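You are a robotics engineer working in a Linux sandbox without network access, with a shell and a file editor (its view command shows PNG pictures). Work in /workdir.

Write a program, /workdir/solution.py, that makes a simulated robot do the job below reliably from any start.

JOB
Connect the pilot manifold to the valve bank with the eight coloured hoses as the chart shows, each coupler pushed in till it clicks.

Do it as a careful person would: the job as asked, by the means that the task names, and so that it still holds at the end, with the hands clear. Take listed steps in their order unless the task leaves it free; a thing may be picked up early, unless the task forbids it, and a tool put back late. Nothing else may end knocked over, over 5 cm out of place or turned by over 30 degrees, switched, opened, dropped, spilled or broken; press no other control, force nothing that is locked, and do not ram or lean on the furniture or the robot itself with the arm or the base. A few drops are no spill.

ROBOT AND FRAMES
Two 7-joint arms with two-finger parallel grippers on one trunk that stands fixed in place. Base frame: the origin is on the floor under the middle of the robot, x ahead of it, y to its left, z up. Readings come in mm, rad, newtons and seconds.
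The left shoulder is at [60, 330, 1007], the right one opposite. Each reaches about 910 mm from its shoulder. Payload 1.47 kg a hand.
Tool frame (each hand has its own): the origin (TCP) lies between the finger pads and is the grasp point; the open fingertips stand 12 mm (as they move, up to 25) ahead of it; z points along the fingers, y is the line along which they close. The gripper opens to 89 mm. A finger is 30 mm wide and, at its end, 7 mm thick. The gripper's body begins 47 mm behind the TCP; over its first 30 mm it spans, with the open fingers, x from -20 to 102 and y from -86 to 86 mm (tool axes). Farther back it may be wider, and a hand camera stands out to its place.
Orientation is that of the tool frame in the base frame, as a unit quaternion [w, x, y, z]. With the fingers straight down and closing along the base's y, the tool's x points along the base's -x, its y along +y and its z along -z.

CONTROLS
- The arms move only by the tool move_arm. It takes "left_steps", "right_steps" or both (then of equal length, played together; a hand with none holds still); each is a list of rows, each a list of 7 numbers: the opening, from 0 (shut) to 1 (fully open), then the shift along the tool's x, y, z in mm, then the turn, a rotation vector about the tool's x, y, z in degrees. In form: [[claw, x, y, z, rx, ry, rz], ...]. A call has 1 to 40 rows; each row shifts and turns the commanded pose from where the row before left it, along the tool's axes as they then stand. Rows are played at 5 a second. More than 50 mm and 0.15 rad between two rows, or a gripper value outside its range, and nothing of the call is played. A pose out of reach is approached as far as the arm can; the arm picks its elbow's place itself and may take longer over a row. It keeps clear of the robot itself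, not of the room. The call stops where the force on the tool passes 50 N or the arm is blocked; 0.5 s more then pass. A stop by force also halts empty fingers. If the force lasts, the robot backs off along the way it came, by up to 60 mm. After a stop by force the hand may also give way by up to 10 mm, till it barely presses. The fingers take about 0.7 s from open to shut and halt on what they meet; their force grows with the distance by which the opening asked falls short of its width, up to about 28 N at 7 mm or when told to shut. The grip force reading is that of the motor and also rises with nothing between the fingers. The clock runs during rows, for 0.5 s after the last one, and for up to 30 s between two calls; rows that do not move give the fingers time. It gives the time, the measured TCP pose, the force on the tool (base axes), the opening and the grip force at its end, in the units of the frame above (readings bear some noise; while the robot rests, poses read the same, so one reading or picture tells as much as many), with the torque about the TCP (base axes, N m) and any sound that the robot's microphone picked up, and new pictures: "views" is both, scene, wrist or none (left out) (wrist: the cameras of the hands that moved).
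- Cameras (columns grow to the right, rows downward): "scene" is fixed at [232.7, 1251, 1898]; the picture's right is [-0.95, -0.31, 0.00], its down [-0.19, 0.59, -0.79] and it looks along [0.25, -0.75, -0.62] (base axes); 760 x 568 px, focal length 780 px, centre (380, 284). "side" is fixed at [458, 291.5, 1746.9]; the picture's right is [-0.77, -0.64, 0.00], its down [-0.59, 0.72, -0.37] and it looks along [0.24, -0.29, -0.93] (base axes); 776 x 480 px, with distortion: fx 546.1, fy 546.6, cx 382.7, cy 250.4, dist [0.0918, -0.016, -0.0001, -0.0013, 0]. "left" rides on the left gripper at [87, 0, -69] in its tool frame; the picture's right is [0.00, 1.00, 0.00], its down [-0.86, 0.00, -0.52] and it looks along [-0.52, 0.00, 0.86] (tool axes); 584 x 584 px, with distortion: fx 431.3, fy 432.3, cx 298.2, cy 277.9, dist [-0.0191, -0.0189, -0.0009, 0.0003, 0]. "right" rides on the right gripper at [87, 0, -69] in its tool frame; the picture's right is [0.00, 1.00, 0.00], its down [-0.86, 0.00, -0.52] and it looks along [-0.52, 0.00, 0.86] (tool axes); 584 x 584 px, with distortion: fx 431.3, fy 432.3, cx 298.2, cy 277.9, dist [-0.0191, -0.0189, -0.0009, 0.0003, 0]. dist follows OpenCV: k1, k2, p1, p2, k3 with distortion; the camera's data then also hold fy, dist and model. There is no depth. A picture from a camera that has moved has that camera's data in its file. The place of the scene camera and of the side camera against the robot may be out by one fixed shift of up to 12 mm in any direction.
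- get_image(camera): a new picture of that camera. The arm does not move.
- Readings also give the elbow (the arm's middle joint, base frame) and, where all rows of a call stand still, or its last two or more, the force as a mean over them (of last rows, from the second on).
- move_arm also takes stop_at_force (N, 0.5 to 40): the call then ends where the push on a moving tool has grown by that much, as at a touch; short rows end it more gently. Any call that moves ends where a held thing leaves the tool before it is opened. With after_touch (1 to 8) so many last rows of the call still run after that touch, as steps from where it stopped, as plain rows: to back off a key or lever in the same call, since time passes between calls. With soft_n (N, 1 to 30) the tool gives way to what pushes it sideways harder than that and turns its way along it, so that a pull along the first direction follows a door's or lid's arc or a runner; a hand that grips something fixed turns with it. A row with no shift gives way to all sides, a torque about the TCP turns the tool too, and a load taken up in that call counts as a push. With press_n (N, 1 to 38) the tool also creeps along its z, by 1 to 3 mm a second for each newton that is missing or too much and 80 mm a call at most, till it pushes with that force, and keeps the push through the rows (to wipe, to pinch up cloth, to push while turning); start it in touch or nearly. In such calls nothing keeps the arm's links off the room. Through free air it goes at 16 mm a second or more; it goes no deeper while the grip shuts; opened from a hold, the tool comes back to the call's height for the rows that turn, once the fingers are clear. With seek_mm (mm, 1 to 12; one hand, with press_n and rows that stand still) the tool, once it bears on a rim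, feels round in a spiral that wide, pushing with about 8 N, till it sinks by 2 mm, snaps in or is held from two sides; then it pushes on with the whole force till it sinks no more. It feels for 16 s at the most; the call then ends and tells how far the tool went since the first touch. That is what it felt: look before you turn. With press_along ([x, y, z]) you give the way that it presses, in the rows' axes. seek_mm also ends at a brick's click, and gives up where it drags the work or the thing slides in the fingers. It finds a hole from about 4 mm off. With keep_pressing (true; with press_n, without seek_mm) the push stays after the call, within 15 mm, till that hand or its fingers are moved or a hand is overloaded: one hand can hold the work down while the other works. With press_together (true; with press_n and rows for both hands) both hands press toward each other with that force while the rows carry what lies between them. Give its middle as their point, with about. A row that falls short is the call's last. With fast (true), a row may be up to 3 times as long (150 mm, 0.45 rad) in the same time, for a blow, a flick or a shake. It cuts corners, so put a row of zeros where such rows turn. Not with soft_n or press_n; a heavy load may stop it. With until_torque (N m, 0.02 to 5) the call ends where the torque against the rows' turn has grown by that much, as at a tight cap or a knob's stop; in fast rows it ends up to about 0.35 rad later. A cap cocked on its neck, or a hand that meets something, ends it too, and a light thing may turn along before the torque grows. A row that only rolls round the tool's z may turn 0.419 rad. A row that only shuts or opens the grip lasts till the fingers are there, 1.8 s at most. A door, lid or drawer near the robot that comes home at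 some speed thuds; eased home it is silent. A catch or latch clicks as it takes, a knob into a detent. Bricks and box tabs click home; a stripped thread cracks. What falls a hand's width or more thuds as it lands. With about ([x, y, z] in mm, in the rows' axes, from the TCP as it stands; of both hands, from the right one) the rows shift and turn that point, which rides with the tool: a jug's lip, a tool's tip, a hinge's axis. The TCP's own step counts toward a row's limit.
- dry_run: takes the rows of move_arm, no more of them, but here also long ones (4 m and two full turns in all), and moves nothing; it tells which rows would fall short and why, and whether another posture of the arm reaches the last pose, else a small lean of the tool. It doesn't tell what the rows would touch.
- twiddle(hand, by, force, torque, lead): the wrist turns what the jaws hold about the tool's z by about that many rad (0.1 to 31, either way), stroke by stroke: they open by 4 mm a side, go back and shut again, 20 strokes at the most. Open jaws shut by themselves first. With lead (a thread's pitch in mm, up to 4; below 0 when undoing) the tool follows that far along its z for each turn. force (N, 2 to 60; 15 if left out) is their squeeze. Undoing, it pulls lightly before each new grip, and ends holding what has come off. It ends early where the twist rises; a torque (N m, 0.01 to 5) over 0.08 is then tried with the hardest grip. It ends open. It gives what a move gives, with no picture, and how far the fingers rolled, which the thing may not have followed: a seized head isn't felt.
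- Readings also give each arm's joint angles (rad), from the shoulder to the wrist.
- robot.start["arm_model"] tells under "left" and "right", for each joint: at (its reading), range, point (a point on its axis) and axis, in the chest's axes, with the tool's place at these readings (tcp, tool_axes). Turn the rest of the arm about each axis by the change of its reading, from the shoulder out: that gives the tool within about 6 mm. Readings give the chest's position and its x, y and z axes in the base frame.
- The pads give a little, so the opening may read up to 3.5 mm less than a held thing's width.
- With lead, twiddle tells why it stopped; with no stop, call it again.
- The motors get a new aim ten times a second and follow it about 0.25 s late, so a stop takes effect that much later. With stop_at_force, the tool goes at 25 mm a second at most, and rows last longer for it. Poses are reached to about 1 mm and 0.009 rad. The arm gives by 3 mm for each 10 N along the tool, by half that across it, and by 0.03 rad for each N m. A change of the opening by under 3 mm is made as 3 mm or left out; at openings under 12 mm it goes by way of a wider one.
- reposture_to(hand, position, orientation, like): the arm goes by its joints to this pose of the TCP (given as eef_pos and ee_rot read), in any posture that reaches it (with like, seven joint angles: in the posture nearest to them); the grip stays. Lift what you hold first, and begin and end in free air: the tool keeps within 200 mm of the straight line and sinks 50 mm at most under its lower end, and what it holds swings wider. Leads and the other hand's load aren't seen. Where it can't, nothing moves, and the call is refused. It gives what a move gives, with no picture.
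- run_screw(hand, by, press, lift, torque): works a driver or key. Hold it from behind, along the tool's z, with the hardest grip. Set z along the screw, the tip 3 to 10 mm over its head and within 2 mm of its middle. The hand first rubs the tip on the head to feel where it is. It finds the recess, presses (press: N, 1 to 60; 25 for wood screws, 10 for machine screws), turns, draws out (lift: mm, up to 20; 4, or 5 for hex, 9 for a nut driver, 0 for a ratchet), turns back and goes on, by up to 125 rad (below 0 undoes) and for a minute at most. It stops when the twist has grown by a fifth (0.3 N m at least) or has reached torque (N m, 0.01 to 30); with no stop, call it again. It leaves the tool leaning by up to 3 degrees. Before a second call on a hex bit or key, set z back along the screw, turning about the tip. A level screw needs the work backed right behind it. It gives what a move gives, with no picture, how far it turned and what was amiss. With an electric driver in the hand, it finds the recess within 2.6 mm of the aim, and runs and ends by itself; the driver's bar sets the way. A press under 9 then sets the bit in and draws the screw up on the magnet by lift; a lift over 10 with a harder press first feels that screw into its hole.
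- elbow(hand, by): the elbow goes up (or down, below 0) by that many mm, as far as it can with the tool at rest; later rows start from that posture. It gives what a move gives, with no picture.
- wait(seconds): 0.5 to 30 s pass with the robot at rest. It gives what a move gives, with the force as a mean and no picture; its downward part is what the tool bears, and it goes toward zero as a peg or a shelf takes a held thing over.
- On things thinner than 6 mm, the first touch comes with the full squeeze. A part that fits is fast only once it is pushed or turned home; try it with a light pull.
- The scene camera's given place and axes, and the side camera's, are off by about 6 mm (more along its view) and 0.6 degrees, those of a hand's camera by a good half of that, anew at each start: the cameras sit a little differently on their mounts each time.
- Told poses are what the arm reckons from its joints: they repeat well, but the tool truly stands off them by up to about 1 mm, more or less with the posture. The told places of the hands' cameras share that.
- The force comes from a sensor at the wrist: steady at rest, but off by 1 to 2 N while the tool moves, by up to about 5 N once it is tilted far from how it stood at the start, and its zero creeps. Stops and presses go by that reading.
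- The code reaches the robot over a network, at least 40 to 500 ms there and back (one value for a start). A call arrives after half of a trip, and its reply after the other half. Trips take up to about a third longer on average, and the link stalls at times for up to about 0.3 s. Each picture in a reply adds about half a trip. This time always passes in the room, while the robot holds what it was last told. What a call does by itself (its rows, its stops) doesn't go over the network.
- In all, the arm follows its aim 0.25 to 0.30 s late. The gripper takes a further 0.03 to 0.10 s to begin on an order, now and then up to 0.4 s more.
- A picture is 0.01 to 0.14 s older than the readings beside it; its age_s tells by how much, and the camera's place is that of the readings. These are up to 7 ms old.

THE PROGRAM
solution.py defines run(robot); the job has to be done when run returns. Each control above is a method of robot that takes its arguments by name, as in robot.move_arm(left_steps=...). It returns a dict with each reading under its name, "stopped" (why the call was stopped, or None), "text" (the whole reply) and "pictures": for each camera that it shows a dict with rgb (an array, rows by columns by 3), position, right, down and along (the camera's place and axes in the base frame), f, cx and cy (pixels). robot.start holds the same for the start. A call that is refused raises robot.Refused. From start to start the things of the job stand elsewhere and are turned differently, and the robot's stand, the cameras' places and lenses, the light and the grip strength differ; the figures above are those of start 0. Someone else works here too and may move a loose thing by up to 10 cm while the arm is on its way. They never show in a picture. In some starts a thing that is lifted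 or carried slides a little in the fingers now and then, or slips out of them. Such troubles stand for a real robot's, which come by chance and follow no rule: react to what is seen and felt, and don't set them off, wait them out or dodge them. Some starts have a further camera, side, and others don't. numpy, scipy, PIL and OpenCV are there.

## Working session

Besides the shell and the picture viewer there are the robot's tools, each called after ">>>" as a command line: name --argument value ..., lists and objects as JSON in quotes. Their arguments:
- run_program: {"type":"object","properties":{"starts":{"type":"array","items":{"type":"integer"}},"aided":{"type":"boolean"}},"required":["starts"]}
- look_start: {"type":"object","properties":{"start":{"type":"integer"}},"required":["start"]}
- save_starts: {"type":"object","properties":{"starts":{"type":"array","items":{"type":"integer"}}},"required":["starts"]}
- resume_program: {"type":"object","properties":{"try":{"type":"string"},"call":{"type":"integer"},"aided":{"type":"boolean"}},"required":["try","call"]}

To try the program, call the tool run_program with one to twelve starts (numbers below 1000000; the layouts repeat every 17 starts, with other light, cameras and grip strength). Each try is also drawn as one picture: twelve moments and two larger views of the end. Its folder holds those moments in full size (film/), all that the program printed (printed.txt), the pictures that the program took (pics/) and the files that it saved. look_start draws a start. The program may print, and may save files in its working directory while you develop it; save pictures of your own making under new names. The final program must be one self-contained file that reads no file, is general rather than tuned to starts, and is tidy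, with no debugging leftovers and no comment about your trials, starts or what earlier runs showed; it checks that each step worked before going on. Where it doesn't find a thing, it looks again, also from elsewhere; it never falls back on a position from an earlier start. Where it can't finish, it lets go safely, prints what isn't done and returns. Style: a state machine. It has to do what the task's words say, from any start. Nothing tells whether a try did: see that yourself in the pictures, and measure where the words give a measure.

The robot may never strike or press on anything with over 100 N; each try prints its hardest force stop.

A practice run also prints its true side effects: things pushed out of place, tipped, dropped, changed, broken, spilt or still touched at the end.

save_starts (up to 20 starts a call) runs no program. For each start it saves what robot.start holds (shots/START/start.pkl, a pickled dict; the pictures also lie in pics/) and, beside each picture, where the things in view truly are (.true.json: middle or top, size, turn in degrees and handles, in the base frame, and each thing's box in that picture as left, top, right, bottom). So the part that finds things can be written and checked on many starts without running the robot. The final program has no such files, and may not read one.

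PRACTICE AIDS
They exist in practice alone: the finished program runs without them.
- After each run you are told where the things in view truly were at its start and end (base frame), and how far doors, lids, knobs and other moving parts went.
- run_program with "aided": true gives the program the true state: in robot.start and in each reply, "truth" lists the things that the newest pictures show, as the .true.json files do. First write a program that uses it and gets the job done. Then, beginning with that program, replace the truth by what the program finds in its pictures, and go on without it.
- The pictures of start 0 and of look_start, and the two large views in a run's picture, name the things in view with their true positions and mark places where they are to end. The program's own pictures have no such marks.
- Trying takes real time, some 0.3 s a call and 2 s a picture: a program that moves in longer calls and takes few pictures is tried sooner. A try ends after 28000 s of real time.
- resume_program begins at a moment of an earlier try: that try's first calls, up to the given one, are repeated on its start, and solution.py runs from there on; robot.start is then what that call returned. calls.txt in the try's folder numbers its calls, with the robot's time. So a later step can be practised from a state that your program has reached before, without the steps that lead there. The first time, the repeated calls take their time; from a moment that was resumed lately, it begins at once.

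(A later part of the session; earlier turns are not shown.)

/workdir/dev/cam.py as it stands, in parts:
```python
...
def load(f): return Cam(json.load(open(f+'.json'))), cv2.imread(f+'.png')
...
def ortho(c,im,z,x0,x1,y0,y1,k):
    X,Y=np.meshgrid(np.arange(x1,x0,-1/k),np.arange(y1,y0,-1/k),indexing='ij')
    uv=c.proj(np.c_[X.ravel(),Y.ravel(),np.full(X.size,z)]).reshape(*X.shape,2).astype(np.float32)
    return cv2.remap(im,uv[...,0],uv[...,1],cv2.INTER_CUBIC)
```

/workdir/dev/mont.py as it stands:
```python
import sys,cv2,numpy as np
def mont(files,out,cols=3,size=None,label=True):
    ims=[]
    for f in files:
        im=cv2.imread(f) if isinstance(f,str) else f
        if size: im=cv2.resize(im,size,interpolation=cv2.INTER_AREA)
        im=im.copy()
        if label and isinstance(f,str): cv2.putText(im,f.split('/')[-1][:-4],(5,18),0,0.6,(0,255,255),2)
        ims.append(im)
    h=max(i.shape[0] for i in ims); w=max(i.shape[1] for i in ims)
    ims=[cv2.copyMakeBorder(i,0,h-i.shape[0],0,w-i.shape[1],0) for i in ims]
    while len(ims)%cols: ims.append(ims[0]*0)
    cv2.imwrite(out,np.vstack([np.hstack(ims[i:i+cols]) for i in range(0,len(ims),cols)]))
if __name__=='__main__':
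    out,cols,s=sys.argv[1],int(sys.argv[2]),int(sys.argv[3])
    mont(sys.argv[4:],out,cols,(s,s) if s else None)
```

>>> run_program --starts '[9,10,11,12,13,14,15,16]'

```text
start 9: the program ran to its end; ended at 59 s after 31 calls; force stops 0; side effects: none; picture: runs/012_start9/film.png
truly, at the start (base frame, mm): red pilot hose middle [770.0, 96.0, 745.0]; red coupler middle [755.0, 342.0, 747.0], turned -7.0 degrees; red coupler middle [803.0, -148.0, 747.0], turned -1.0 degrees; blue pilot hose middle [608.0, -66.0, 743.0]; blue coupler middle [597.0, 182.0, 747.0], turned 3.0 degrees; blue coupler middle [619.0, -314.0, 747.0], turned 3.0 degrees; yellow pilot hose middle [882.0, 40.0, 743.0]; yellow coupler middle [865.0, 288.0, 747.0], turned 4.0 degrees; yellow coupler middle [900.0, -208.0, 747.0], turned 4.0 degrees; green pilot hose middle [544.0, -144.0, 743.0]; green coupler middle [535.0, 104.0, 747.0], turned 2.0 degrees; green coupler middle [555.0, -393.0, 747.0], turned 2.0 degrees; orange pilot hose middle [635.0, 59.0, 743.0]; orange coupler middle [644.0, 307.0, 747.0], turned -2.0 degrees; orange coupler middle [626.0, -189.0, 747.0], turned -2.0 degrees; white pilot hose middle [826.0, 7.0, 743.0]
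truly, at the end (base frame, mm): red pilot hose middle [770.0, 96.0, 745.0]; red coupler middle [755.0, 342.0, 747.0], turned -7.0 degrees; red coupler middle [803.0, -148.0, 747.0], turned -1.0 degrees; blue pilot hose middle [608.0, -66.0, 743.0]; blue coupler middle [597.0, 182.0, 747.0], turned 3.0 degrees; blue coupler middle [619.0, -314.0, 747.0], turned 3.0 degrees; yellow pilot hose middle [882.0, 40.0, 743.0]; yellow coupler middle [865.0, 288.0, 747.0], turned 4.0 degrees; yellow coupler middle [900.0, -208.0, 747.0], turned 4.0 degrees; green pilot hose middle [544.0, -144.0, 743.0]; green coupler middle [535.0, 104.0, 747.0], turned 2.0 degrees; green coupler middle [555.0, -393.0, 747.0], turned 2.0 degrees; orange pilot hose middle [635.0, 59.0, 743.0]; orange coupler middle [644.0, 307.0, 747.0], turned -2.0 degrees; orange coupler middle [626.0, -189.0, 747.0], turned -2.0 degrees; white pilot hose middle [826.0, 7.0, 743.0]

start 10: the program ran to its end; ended at 54 s after 31 calls; force stops 0; side effects: none; picture: runs/012_start10/film.png
truly, at the start (base frame, mm): red pilot hose middle [788.0, 26.0, 743.0]; red coupler middle [785.0, 274.0, 747.0], turned 1.0 degrees; red coupler middle [791.0, -222.0, 747.0], turned 1.0 degrees; blue pilot hose middle [594.0, -36.0, 743.0]; blue coupler middle [595.0, 212.0, 747.0], turned 0.0 degrees; blue coupler middle [594.0, -285.0, 747.0], turned 0.0 degrees; yellow pilot hose middle [851.0, 108.0, 743.0]; yellow coupler middle [838.0, 356.0, 747.0], turned 3.0 degrees; yellow coupler middle [864.0, -140.0, 747.0], turned 3.0 degrees; green pilot hose middle [540.0, -69.0, 743.0]; green coupler middle [544.0, 179.0, 747.0], turned -1.0 degrees; green coupler middle [536.0, -318.0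, 747.0], turned -1.0 degrees; orange pilot hose middle [625.0, 66.0, 743.0]; orange coupler middle [632.0, 314.0, 747.0], turned -2.0 degrees; orange coupler middle [617.0, -182.0, 747.0], turned -2.0 degrees; white pilot hose middle [822.0, -54.0, 743.0]
truly, at the end (base frame, mm): red pilot hose middle [788.0, 26.0, 743.0]; red coupler middle [785.0, 274.0, 747.0], turned 1.0 degrees; red coupler middle [791.0, -222.0, 747.0], turned 1.0 degrees; blue pilot hose middle [594.0, -36.0, 743.0]; blue coupler middle [595.0, 212.0, 747.0], turned 0.0 degrees; blue coupler middle [594.0, -285.0, 747.0], turned 0.0 degrees; yellow pilot hose middle [851.0, 108.0, 743.0]; yellow coupler middle [838.0, 356.0, 747.0], turned 3.0 degrees; yellow coupler middle [864.0, -140.0, 747.0], turned 3.0 degrees; green pilot hose middle [540.0, -69.0, 743.0]; green coupler middle [544.0, 179.0, 747.0], turned -1.0 degrees; green coupler middle [536.0, -318.0, 747.0], turned -1.0 degrees; orange pilot hose middle [625.0, 66.0, 743.0]; orange coupler middle [632.0, 314.0, 747.0], turned -2.0 degrees; orange coupler middle [617.0, -182.0, 747.0], turned -2.0 degrees; white pilot hose middle [822.0, -54.0, 743.0]

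start 11: the program ran to its end; ended at 53 s after 31 calls; force stops 0; side effects: none; picture: runs/012_start11/film.png
truly, at the start (base frame, mm): red pilot hose middle [789.0, 40.0, 743.0]; red coupler middle [775.0, 288.0, 747.0], turned 3.0 degrees; red coupler middle [804.0, -208.0, 747.0], turned 3.0 degrees; blue pilot hose middle [611.0, -81.0, 743.0]; blue coupler middle [599.0, 164.0, 747.0], turned -7.0 degrees; blue coupler middle [633.0, -328.0, 747.0], turned 2.0 degrees; yellow pilot hose middle [836.0, 39.0, 746.0]; yellow coupler middle [829.0, 287.0, 747.0], turned -170.0 degrees; yellow coupler middle [866.0, -206.0, 747.0], turned 16.0 degrees; green pilot hose middle [547.0, -57.0, 743.0]; green coupler middle [545.0, 191.0, 747.0], turned 1.0 degrees; green coupler middle [551.0, -306.0, 747.0], turned 1.0 degrees; orange pilot hose middle [612.0, 31.0, 745.0]; orange coupler middle [630.0, 277.0, 747.0], turned 0.0 degrees; orange coupler middle [551.0, -208.0, 752.0], turned -21.0 degrees; white pilot hose middle [877.0, -26.0, 750.0]
truly, at the end (base frame, mm): red pilot hose middle [789.0, 40.0, 743.0]; red coupler middle [775.0, 288.0, 747.0], turned 3.0 degrees; red coupler middle [804.0, -208.0, 747.0], turned 3.0 degrees; blue pilot hose middle [611.0, -81.0, 743.0]; blue coupler middle [599.0, 164.0, 747.0], turned -7.0 degrees; blue coupler middle [633.0, -328.0, 747.0], turned 2.0 degrees; yellow pilot hose middle [836.0, 39.0, 746.0]; yellow coupler middle [829.0, 287.0, 747.0], turned -170.0 degrees; yellow coupler middle [866.0, -206.0, 747.0], turned 16.0 degrees; green pilot hose middle [547.0, -57.0, 743.0]; green coupler middle [545.0, 191.0, 747.0], turned 1.0 degrees; green coupler middle [551.0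, -306.0, 747.0], turned 1.0 degrees; orange pilot hose middle [612.0, 31.0, 745.0]; orange coupler middle [630.0, 277.0, 747.0], turned 0.0 degrees; orange coupler middle [551.0, -208.0, 752.0], turned -21.0 degrees; white pilot hose middle [877.0, -26.0, 750.0]

start 12: the program ran to its end; ended at 53 s after 31 calls; force stops 0; side effects: none; picture: runs/012_start12/film.png
truly, at the start (base frame, mm): red pilot hose middle [781.0, 54.0, 745.0]; red coupler middle [755.0, 301.0, 747.0], turned 2.0 degrees; red coupler middle [797.0, -193.0, 747.0], turned 0.0 degrees; blue pilot hose middle [610.0, -62.0, 743.0]; blue coupler middle [598.0, 187.0, 747.0], turned 3.0 degrees; blue coupler middle [622.0, -310.0, 747.0], turned 3.0 degrees; yellow pilot hose middle [843.0, 111.0, 743.0]; yellow coupler middle [818.0, 358.0, 747.0], turned 6.0 degrees; yellow coupler middle [866.0, -137.0, 747.0], turned 6.0 degrees; green pilot hose middle [545.0, -63.0, 743.0]; green coupler middle [542.0, 185.0, 747.0], turned 1.0 degrees; green coupler middle [549.0, -312.0, 747.0], turned 1.0 degrees; orange pilot hose middle [628.0, 52.0, 743.0]; orange coupler middle [632.0, 300.0, 747.0], turned -1.0 degrees; orange coupler middle [624.0, -197.0, 747.0], turned -1.0 degrees; white pilot hose middle [828.0, 21.0, 743.0]
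truly, at the end (base frame, mm): red pilot hose middle [781.0, 54.0, 745.0]; red coupler middle [755.0, 301.0, 747.0], turned 2.0 degrees; red coupler middle [797.0, -193.0, 747.0], turned 0.0 degrees; blue pilot hose middle [610.0, -62.0, 743.0]; blue coupler middle [598.0, 187.0, 747.0], turned 3.0 degrees; blue coupler middle [622.0, -310.0, 747.0], turned 3.0 degrees; yellow pilot hose middle [843.0, 111.0, 743.0]; yellow coupler middle [818.0, 358.0, 747.0], turned 6.0 degrees; yellow coupler middle [866.0, -137.0, 747.0], turned 6.0 degrees; green pilot hose middle [545.0, -63.0, 743.0]; green coupler middle [542.0, 185.0, 747.0], turned 1.0 degrees; green coupler middle [549.0, -312.0, 747.0], turned 1.0 degrees; orange pilot hose middle [628.0, 52.0, 743.0]; orange coupler middle [632.0, 300.0, 747.0], turned -1.0 degrees; orange coupler middle [624.0, -197.0, 747.0], turned -1.0 degrees; white pilot hose middle [828.0, 21.0, 743.0]

start 13: the program ran to its end; ended at 52 s after 31 calls; force stops 0; side effects: none; picture: runs/012_start13/film.png
truly, at the start (base frame, mm): red pilot hose middle [780.0, 71.0, 745.0]; red coupler middle [723.0, 311.0, 747.0], turned 20.0 degrees; red coupler middle [793.0, -176.0, 747.0], turned -4.0 degrees; blue pilot hose middle [613.0, -76.0, 743.0]; blue coupler middle [603.0, 173.0, 747.0], turned 0.0 degrees; blue coupler middle [630.0, -323.0, 747.0], turned 5.0 degrees; yellow pilot hose middle [861.0, 87.0, 743.0]; yellow coupler middle [864.0, 335.0, 747.0], turned -1.0 degrees; yellow coupler middle [859.0, -162.0, 747.0], turned -1.0 degrees; green pilot hose middle [548.0, -53.0, 743.0]; green coupler middle [545.0, 195.0, 747.0], turned 1.0 degrees; green coupler middle [551.0, -302.0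, 747.0], turned 1.0 degrees; orange pilot hose middle [637.0, 13.0, 743.0]; orange coupler middle [644.0, 261.0, 747.0], turned -2.0 degrees; orange coupler middle [632.0, -236.0, 747.0], turned 1.0 degrees; white pilot hose middle [828.0, -26.0, 743.0]
truly, at the end (base frame, mm): red pilot hose middle [780.0, 71.0, 745.0]; red coupler middle [723.0, 311.0, 747.0], turned 20.0 degrees; red coupler middle [793.0, -176.0, 747.0], turned -4.0 degrees; blue pilot hose middle [613.0, -76.0, 743.0]; blue coupler middle [603.0, 173.0, 747.0], turned 0.0 degrees; blue coupler middle [630.0, -323.0, 747.0], turned 5.0 degrees; yellow pilot hose middle [861.0, 87.0, 743.0]; yellow coupler middle [864.0, 335.0, 747.0], turned -1.0 degrees; yellow coupler middle [859.0, -162.0, 747.0], turned -1.0 degrees; green pilot hose middle [548.0, -53.0, 743.0]; green coupler middle [545.0, 195.0, 747.0], turned 1.0 degrees; green coupler middle [551.0, -302.0, 747.0], turned 1.0 degrees; orange pilot hose middle [637.0, 13.0, 743.0]; orange coupler middle [644.0, 261.0, 747.0], turned -2.0 degrees; orange coupler middle [632.0, -236.0, 747.0], turned 1.0 degrees; white pilot hose middle [828.0, -26.0, 743.0]

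start 14: the program ran to its end; ended at 53 s after 31 calls; force stops 0; side effects: none; picture: runs/012_start14/film.png
truly, at the start (base frame, mm): red pilot hose middle [788.0, 91.0, 743.0]; red coupler middle [781.0, 339.0, 747.0], turned 2.0 degrees; red coupler middle [793.0, -158.0, 747.0], turned 1.0 degrees; blue pilot hose middle [610.0, -90.0, 743.0]; blue coupler middle [606.0, 158.0, 747.0], turned 1.0 degrees; blue coupler middle [617.0, -339.0, 747.0], turned 1.0 degrees; yellow pilot hose middle [882.0, -78.0, 743.0]; yellow coupler middle [896.0, 170.0, 747.0], turned -3.0 degrees; yellow coupler middle [868.0, -326.0, 747.0], turned -3.0 degrees; green pilot hose middle [543.0, -45.0, 743.0]; green coupler middle [537.0, 203.0, 747.0], turned 1.0 degrees; green coupler middle [549.0, -294.0, 747.0], turned 1.0 degrees; orange pilot hose middle [624.0, 10.0, 743.0]; orange coupler middle [616.0, 258.0, 747.0], turned 2.0 degrees; orange coupler middle [629.0, -239.0, 747.0], turned 1.0 degrees; white pilot hose middle [824.0, -54.0, 743.0]
truly, at the end (base frame, mm): red pilot hose middle [788.0, 91.0, 743.0]; red coupler middle [781.0, 339.0, 747.0], turned 2.0 degrees; red coupler middle [793.0, -158.0, 747.0], turned 1.0 degrees; blue pilot hose middle [610.0, -90.0, 743.0]; blue coupler middle [606.0, 158.0, 747.0], turned 1.0 degrees; blue coupler middle [617.0, -339.0, 747.0], turned 1.0 degrees; yellow pilot hose middle [882.0, -78.0, 743.0]; yellow coupler middle [896.0, 170.0, 747.0], turned -3.0 degrees; yellow coupler middle [868.0, -326.0, 747.0], turned -3.0 degrees; green pilot hose middle [543.0, -45.0, 743.0]; green coupler middle [537.0, 203.0, 747.0], turned 1.0 degrees; green coupler middle [549.0, -294.0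, 747.0], turned 1.0 degrees; orange pilot hose middle [624.0, 10.0, 743.0]; orange coupler middle [616.0, 258.0, 747.0], turned 2.0 degrees; orange coupler middle [629.0, -239.0, 747.0], turned 1.0 degrees; white pilot hose middle [824.0, -54.0, 743.0]

start 15: the program ran to its end; ended at 56 s after 31 calls; force stops 0; side effects: none; picture: runs/012_start15/film.png
truly, at the start (base frame, mm): red pilot hose middle [775.0, 58.0, 746.0]; red coupler middle [770.0, 306.0, 747.0], turned 4.0 degrees; red coupler middle [794.0, -189.0, 747.0], turned -167.0 degrees; blue pilot hose middle [618.0, -49.0, 745.0]; blue coupler middle [595.0, 196.0, 747.0], turned 4.0 degrees; blue coupler middle [625.0, -295.0, 747.0], turned 6.0 degrees; yellow pilot hose middle [865.0, 68.0, 743.0]; yellow coupler middle [870.0, 317.0, 747.0], turned -1.0 degrees; yellow coupler middle [861.0, -180.0, 747.0], turned -1.0 degrees; green pilot hose middle [545.0, -49.0, 743.0]; green coupler middle [533.0, 200.0, 747.0], turned 3.0 degrees; green coupler middle [557.0, -297.0, 747.0], turned 3.0 degrees; orange pilot hose middle [635.0, 59.0, 745.0]; orange coupler middle [611.0, 304.0, 747.0], turned 8.0 degrees; orange coupler middle [626.0, -188.0, 747.0], turned -5.0 degrees; white pilot hose middle [827.0, -48.0, 743.0]
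truly, at the end (base frame, mm): red pilot hose middle [775.0, 58.0, 746.0]; red coupler middle [770.0, 306.0, 747.0], turned 4.0 degrees; red coupler middle [794.0, -189.0, 747.0], turned -167.0 degrees; blue pilot hose middle [618.0, -49.0, 745.0]; blue coupler middle [595.0, 196.0, 747.0], turned 4.0 degrees; blue coupler middle [625.0, -295.0, 747.0], turned 6.0 degrees; yellow pilot hose middle [865.0, 68.0, 743.0]; yellow coupler middle [870.0, 317.0, 747.0], turned -1.0 degrees; yellow coupler middle [861.0, -180.0, 747.0], turned -1.0 degrees; green pilot hose middle [545.0, -49.0, 743.0]; green coupler middle [533.0, 200.0, 747.0], turned 3.0 degrees; green coupler middle [557.0, -297.0, 747.0], turned 3.0 degrees; orange pilot hose middle [635.0, 59.0, 745.0]; orange coupler middle [611.0, 304.0, 747.0], turned 8.0 degrees; orange coupler middle [626.0, -188.0, 747.0], turned -5.0 degrees; white pilot hose middle [827.0, -48.0, 743.0]

start 16: the program ran to its end; ended at 58 s after 31 calls; force stops 0; side effects: none; picture: runs/012_start16/film.png
truly, at the start (base frame, mm): red pilot hose middle [797.0, 76.0, 743.0]; red coupler middle [788.0, 325.0, 747.0], turned 2.0 degrees; red coupler middle [805.0, -172.0, 747.0], turned 2.0 degrees; blue pilot hose middle [602.0, -24.0, 743.0]; blue coupler middle [600.0, 225.0, 747.0], turned 0.0 degrees; blue coupler middle [604.0, -272.0, 747.0], turned 0.0 degrees; yellow pilot hose middle [879.0, 54.0, 743.0]; yellow coupler middle [889.0, 302.0, 747.0], turned -2.0 degrees; yellow coupler middle [870.0, -195.0, 747.0], turned -2.0 degrees; green pilot hose middle [541.0, -47.0, 743.0]; green coupler middle [535.0, 202.0, 747.0], turned 2.0 degrees; green coupler middle [548.0,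 -295.0, 747.0], turned 2.0 degrees; orange pilot hose middle [619.0, 65.0, 743.0]; orange coupler middle [613.0, 313.0, 747.0], turned 2.0 degrees; orange coupler middle [626.0, -184.0, 747.0], turned 2.0 degrees; white pilot hose middle [818.0, -76.0, 743.0]
truly, at the end (base frame, mm): red pilot hose middle [797.0, 76.0, 743.0]; red coupler middle [788.0, 325.0, 747.0], turned 2.0 degrees; red coupler middle [805.0, -172.0, 747.0], turned 2.0 degrees; blue pilot hose middle [602.0, -24.0, 743.0]; blue coupler middle [600.0, 225.0, 747.0], turned 0.0 degrees; blue coupler middle [604.0, -272.0, 747.0], turned 0.0 degrees; yellow pilot hose middle [879.0, 54.0, 743.0]; yellow coupler middle [889.0, 302.0, 747.0], turned -2.0 degrees; yellow coupler middle [870.0, -195.0, 747.0], turned -2.0 degrees; green pilot hose middle [541.0, -47.0, 743.0]; green coupler middle [535.0, 202.0, 747.0], turned 2.0 degrees; green coupler middle [548.0, -295.0, 747.0], turned 2.0 degrees; orange pilot hose middle [619.0, 65.0, 743.0]; orange coupler middle [613.0, 313.0, 747.0], turned 2.0 degrees; orange coupler middle [626.0, -184.0, 747.0], turned 2.0 degrees; white pilot hose middle [818.0, -76.0, 743.0]
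```

```bash
cd /workdir && ls runs/011_start3/pics | grep png | tr '\n' ' ' && python dev/mont.py tmp/m.png 5 390 $(ls runs/011_start3/pics/*left.png runs/011_start3/pics/*right.png)
```

```text
000_left.png 000_right.png 000_scene.png 000_side.png 008_left.png 009_right.png 010_left.png 012_left.png 013_left.png 015_left.png 016_left.png 022_left.png 023_left.png 024_left.png 025_right.png 027_right.png 028_right.png 029_right.png 031_right.png 036_right.png 037_right.png 038_right.png 040_scene.png 
```

View /workdir/tmp/m.png

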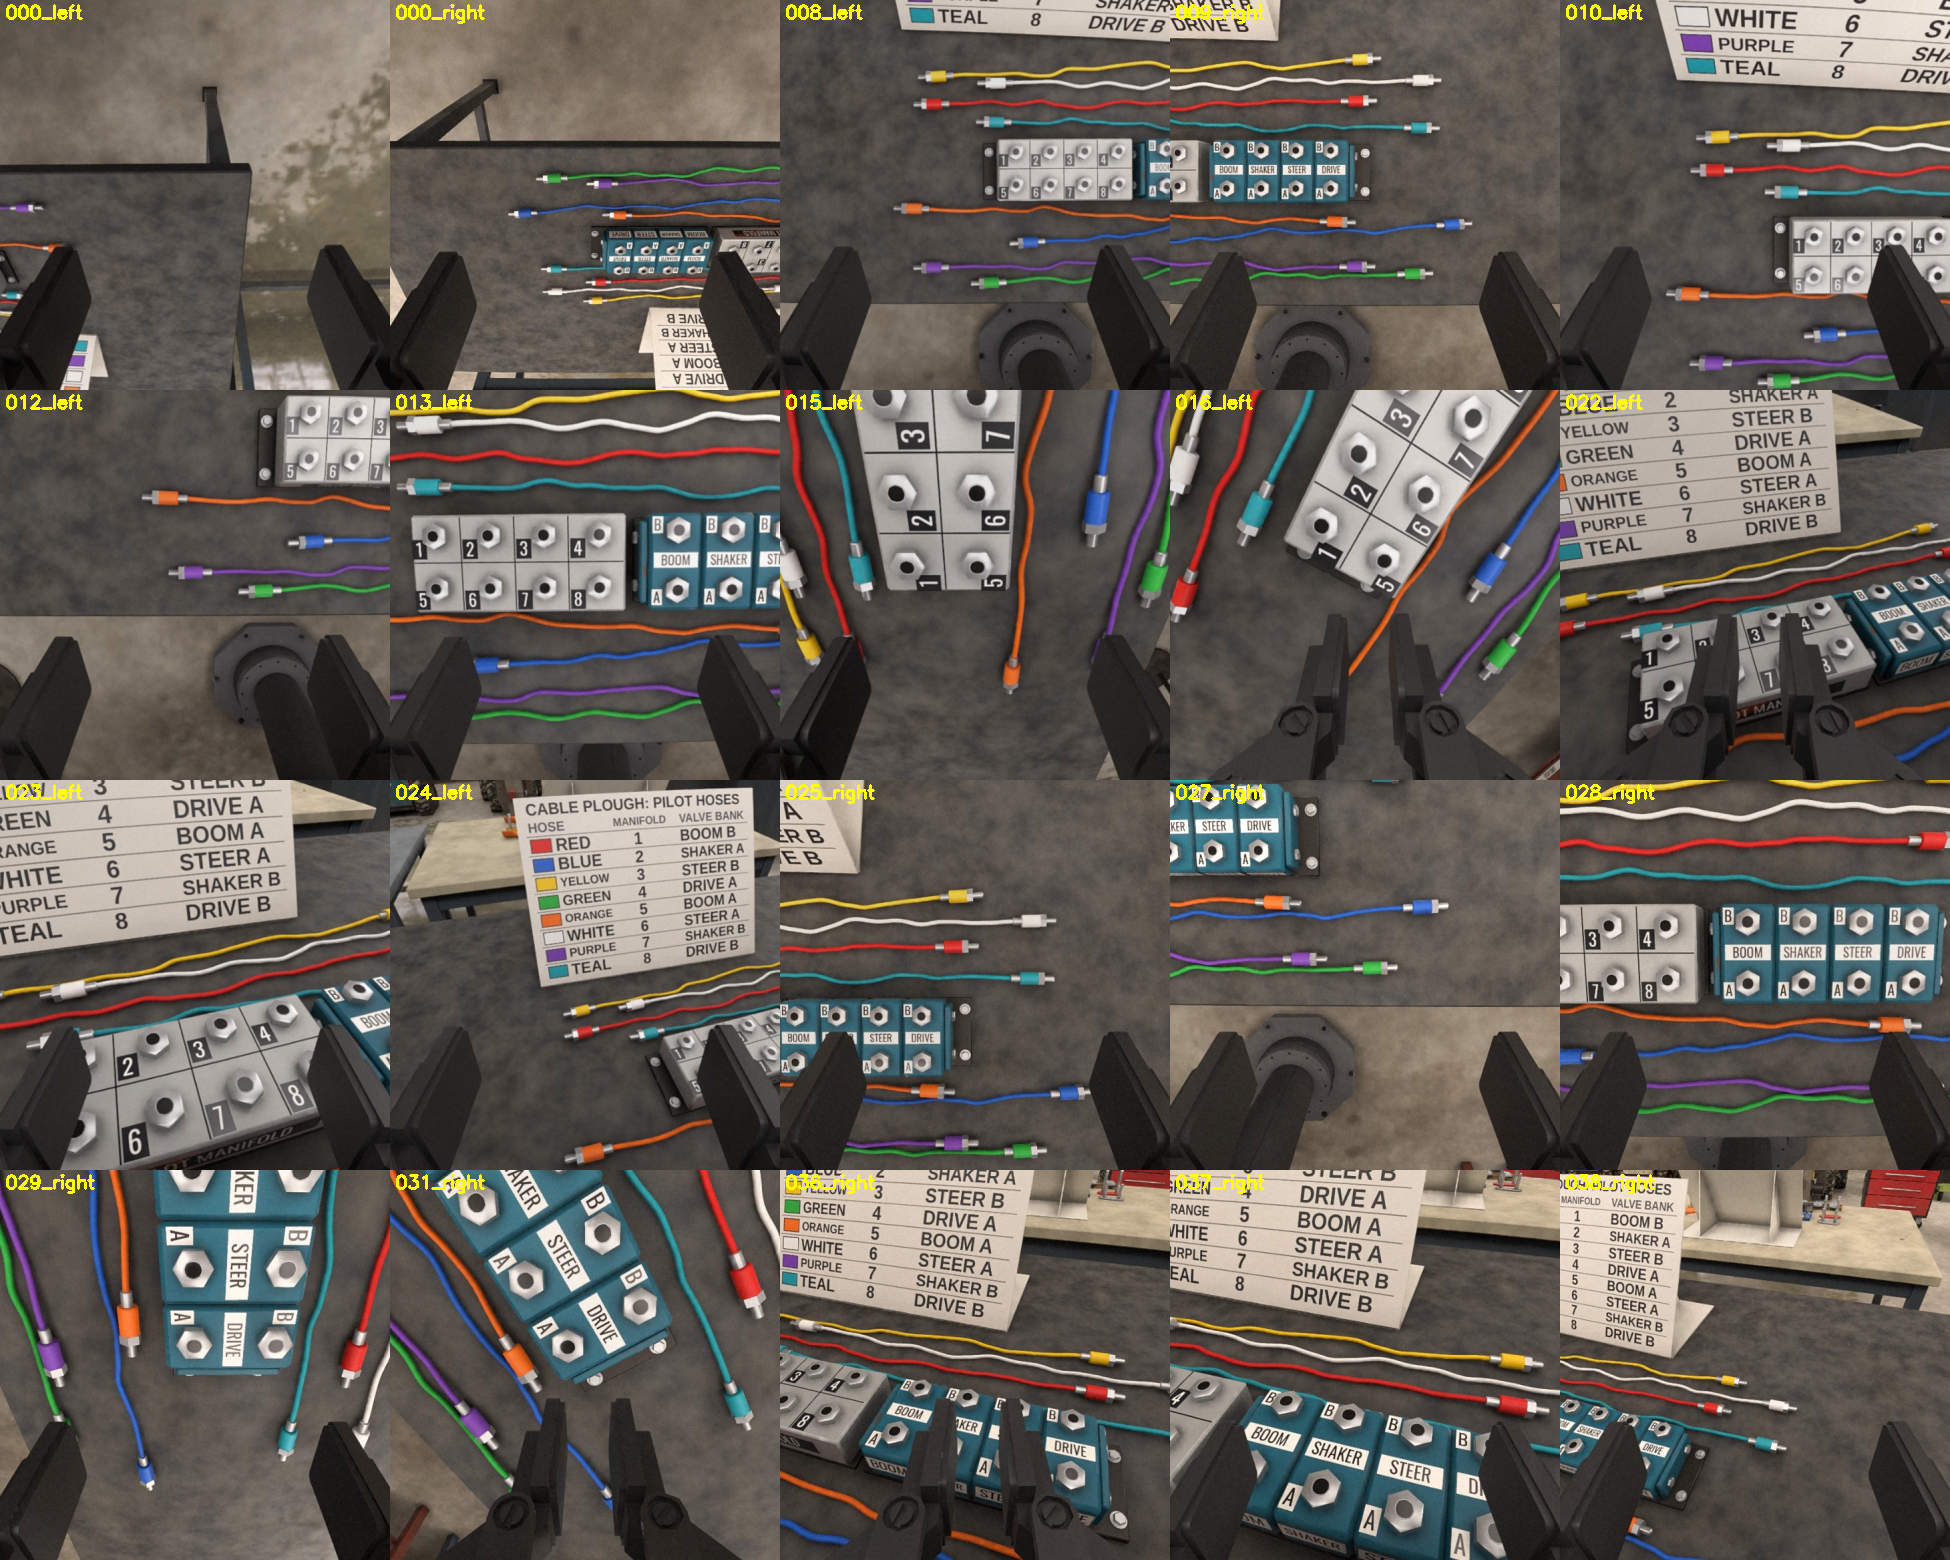

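```bash
cd /workdir && cat > dev/data.py <<'E'
import glob,sys,numpy as np,cv2
sys.path.insert(0,'/workdir/dev')
from cam import *
from mont import mont
def survey(n): return f'/workdir/runs/{"011" if n<9 else "012"}_start{n}'
def pics(n,h): return [f[:-4] for f in sorted(glob.glob(survey(n)+f'/pics/*_{h}.png'))]
E
cat > tmp/o1.py <<'E'
import sys; sys.path.insert(0,'dev')
from data import *
out=[]
for n in range(17):
    c,im=load(pics(n,'left')[1]); a=ortho(c,im,742,490,960,0,460,0.7)
    c,im=load(pics(n,'right')[1]); b=ortho(c,im,742,490,960,-460,0,0.7)
    o=np.hstack([a,b]); cv2.putText(o,str(n),(5,25),0,0.8,(0,255,255),2); out.append(o)
mont(out,'tmp/m.png',3)
E
python tmp/o1.py
```

```text
(no output)
```

View /workdir/tmp/m.png

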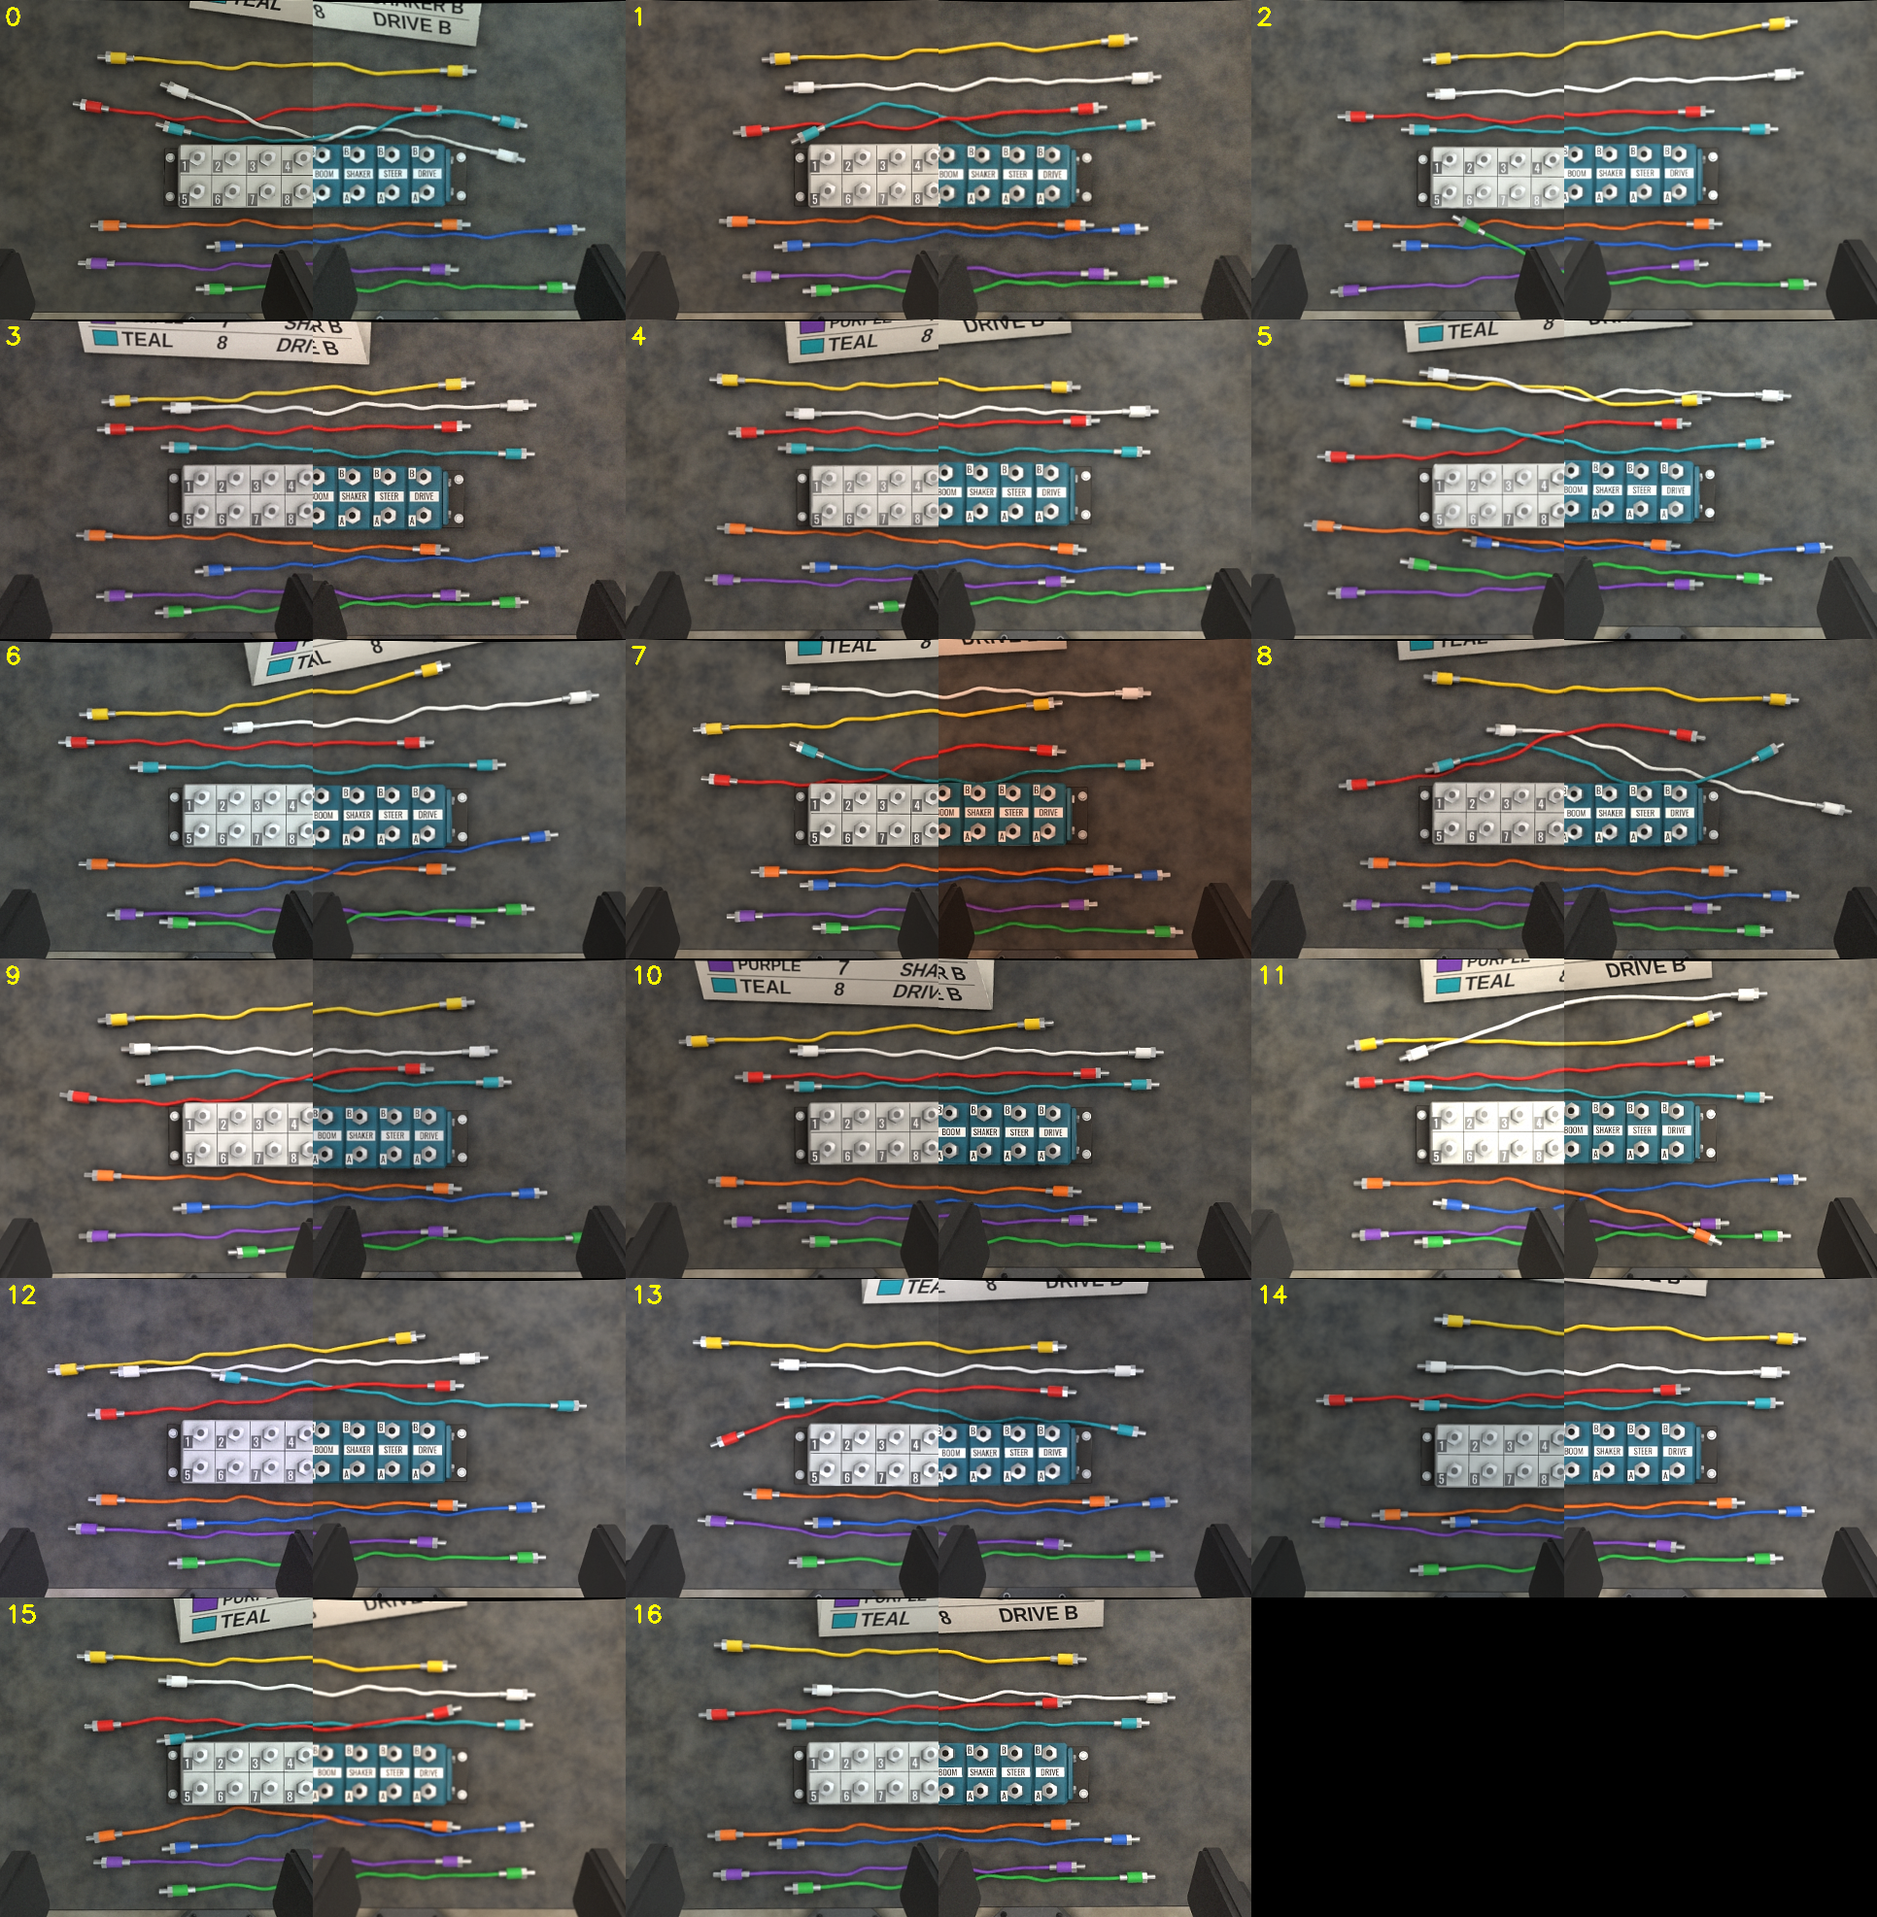

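```bash
cd /workdir && cat > tmp/o2.py <<'E'
import sys; sys.path.insert(0,'dev')
from data import *
out=[]
for n in (0,7,11):
  for k in (4,5,8):
    c,im=load(pics(n,'left')[k]); a=ortho(c,im,789,650,755,0,205,2.2)
    c,im=load(pics(n,'right')[k]); b=ortho(c,im,789,650,755,-205,0,2.2)
    o=np.hstack([a,b]); cv2.putText(o,f'{n} {k}',(5,25),0,0.8,(0,255,255),2); out.append(o)
mont(out,'tmp/m.png',2)
E
python tmp/o2.py
```

```text
(no output)
```

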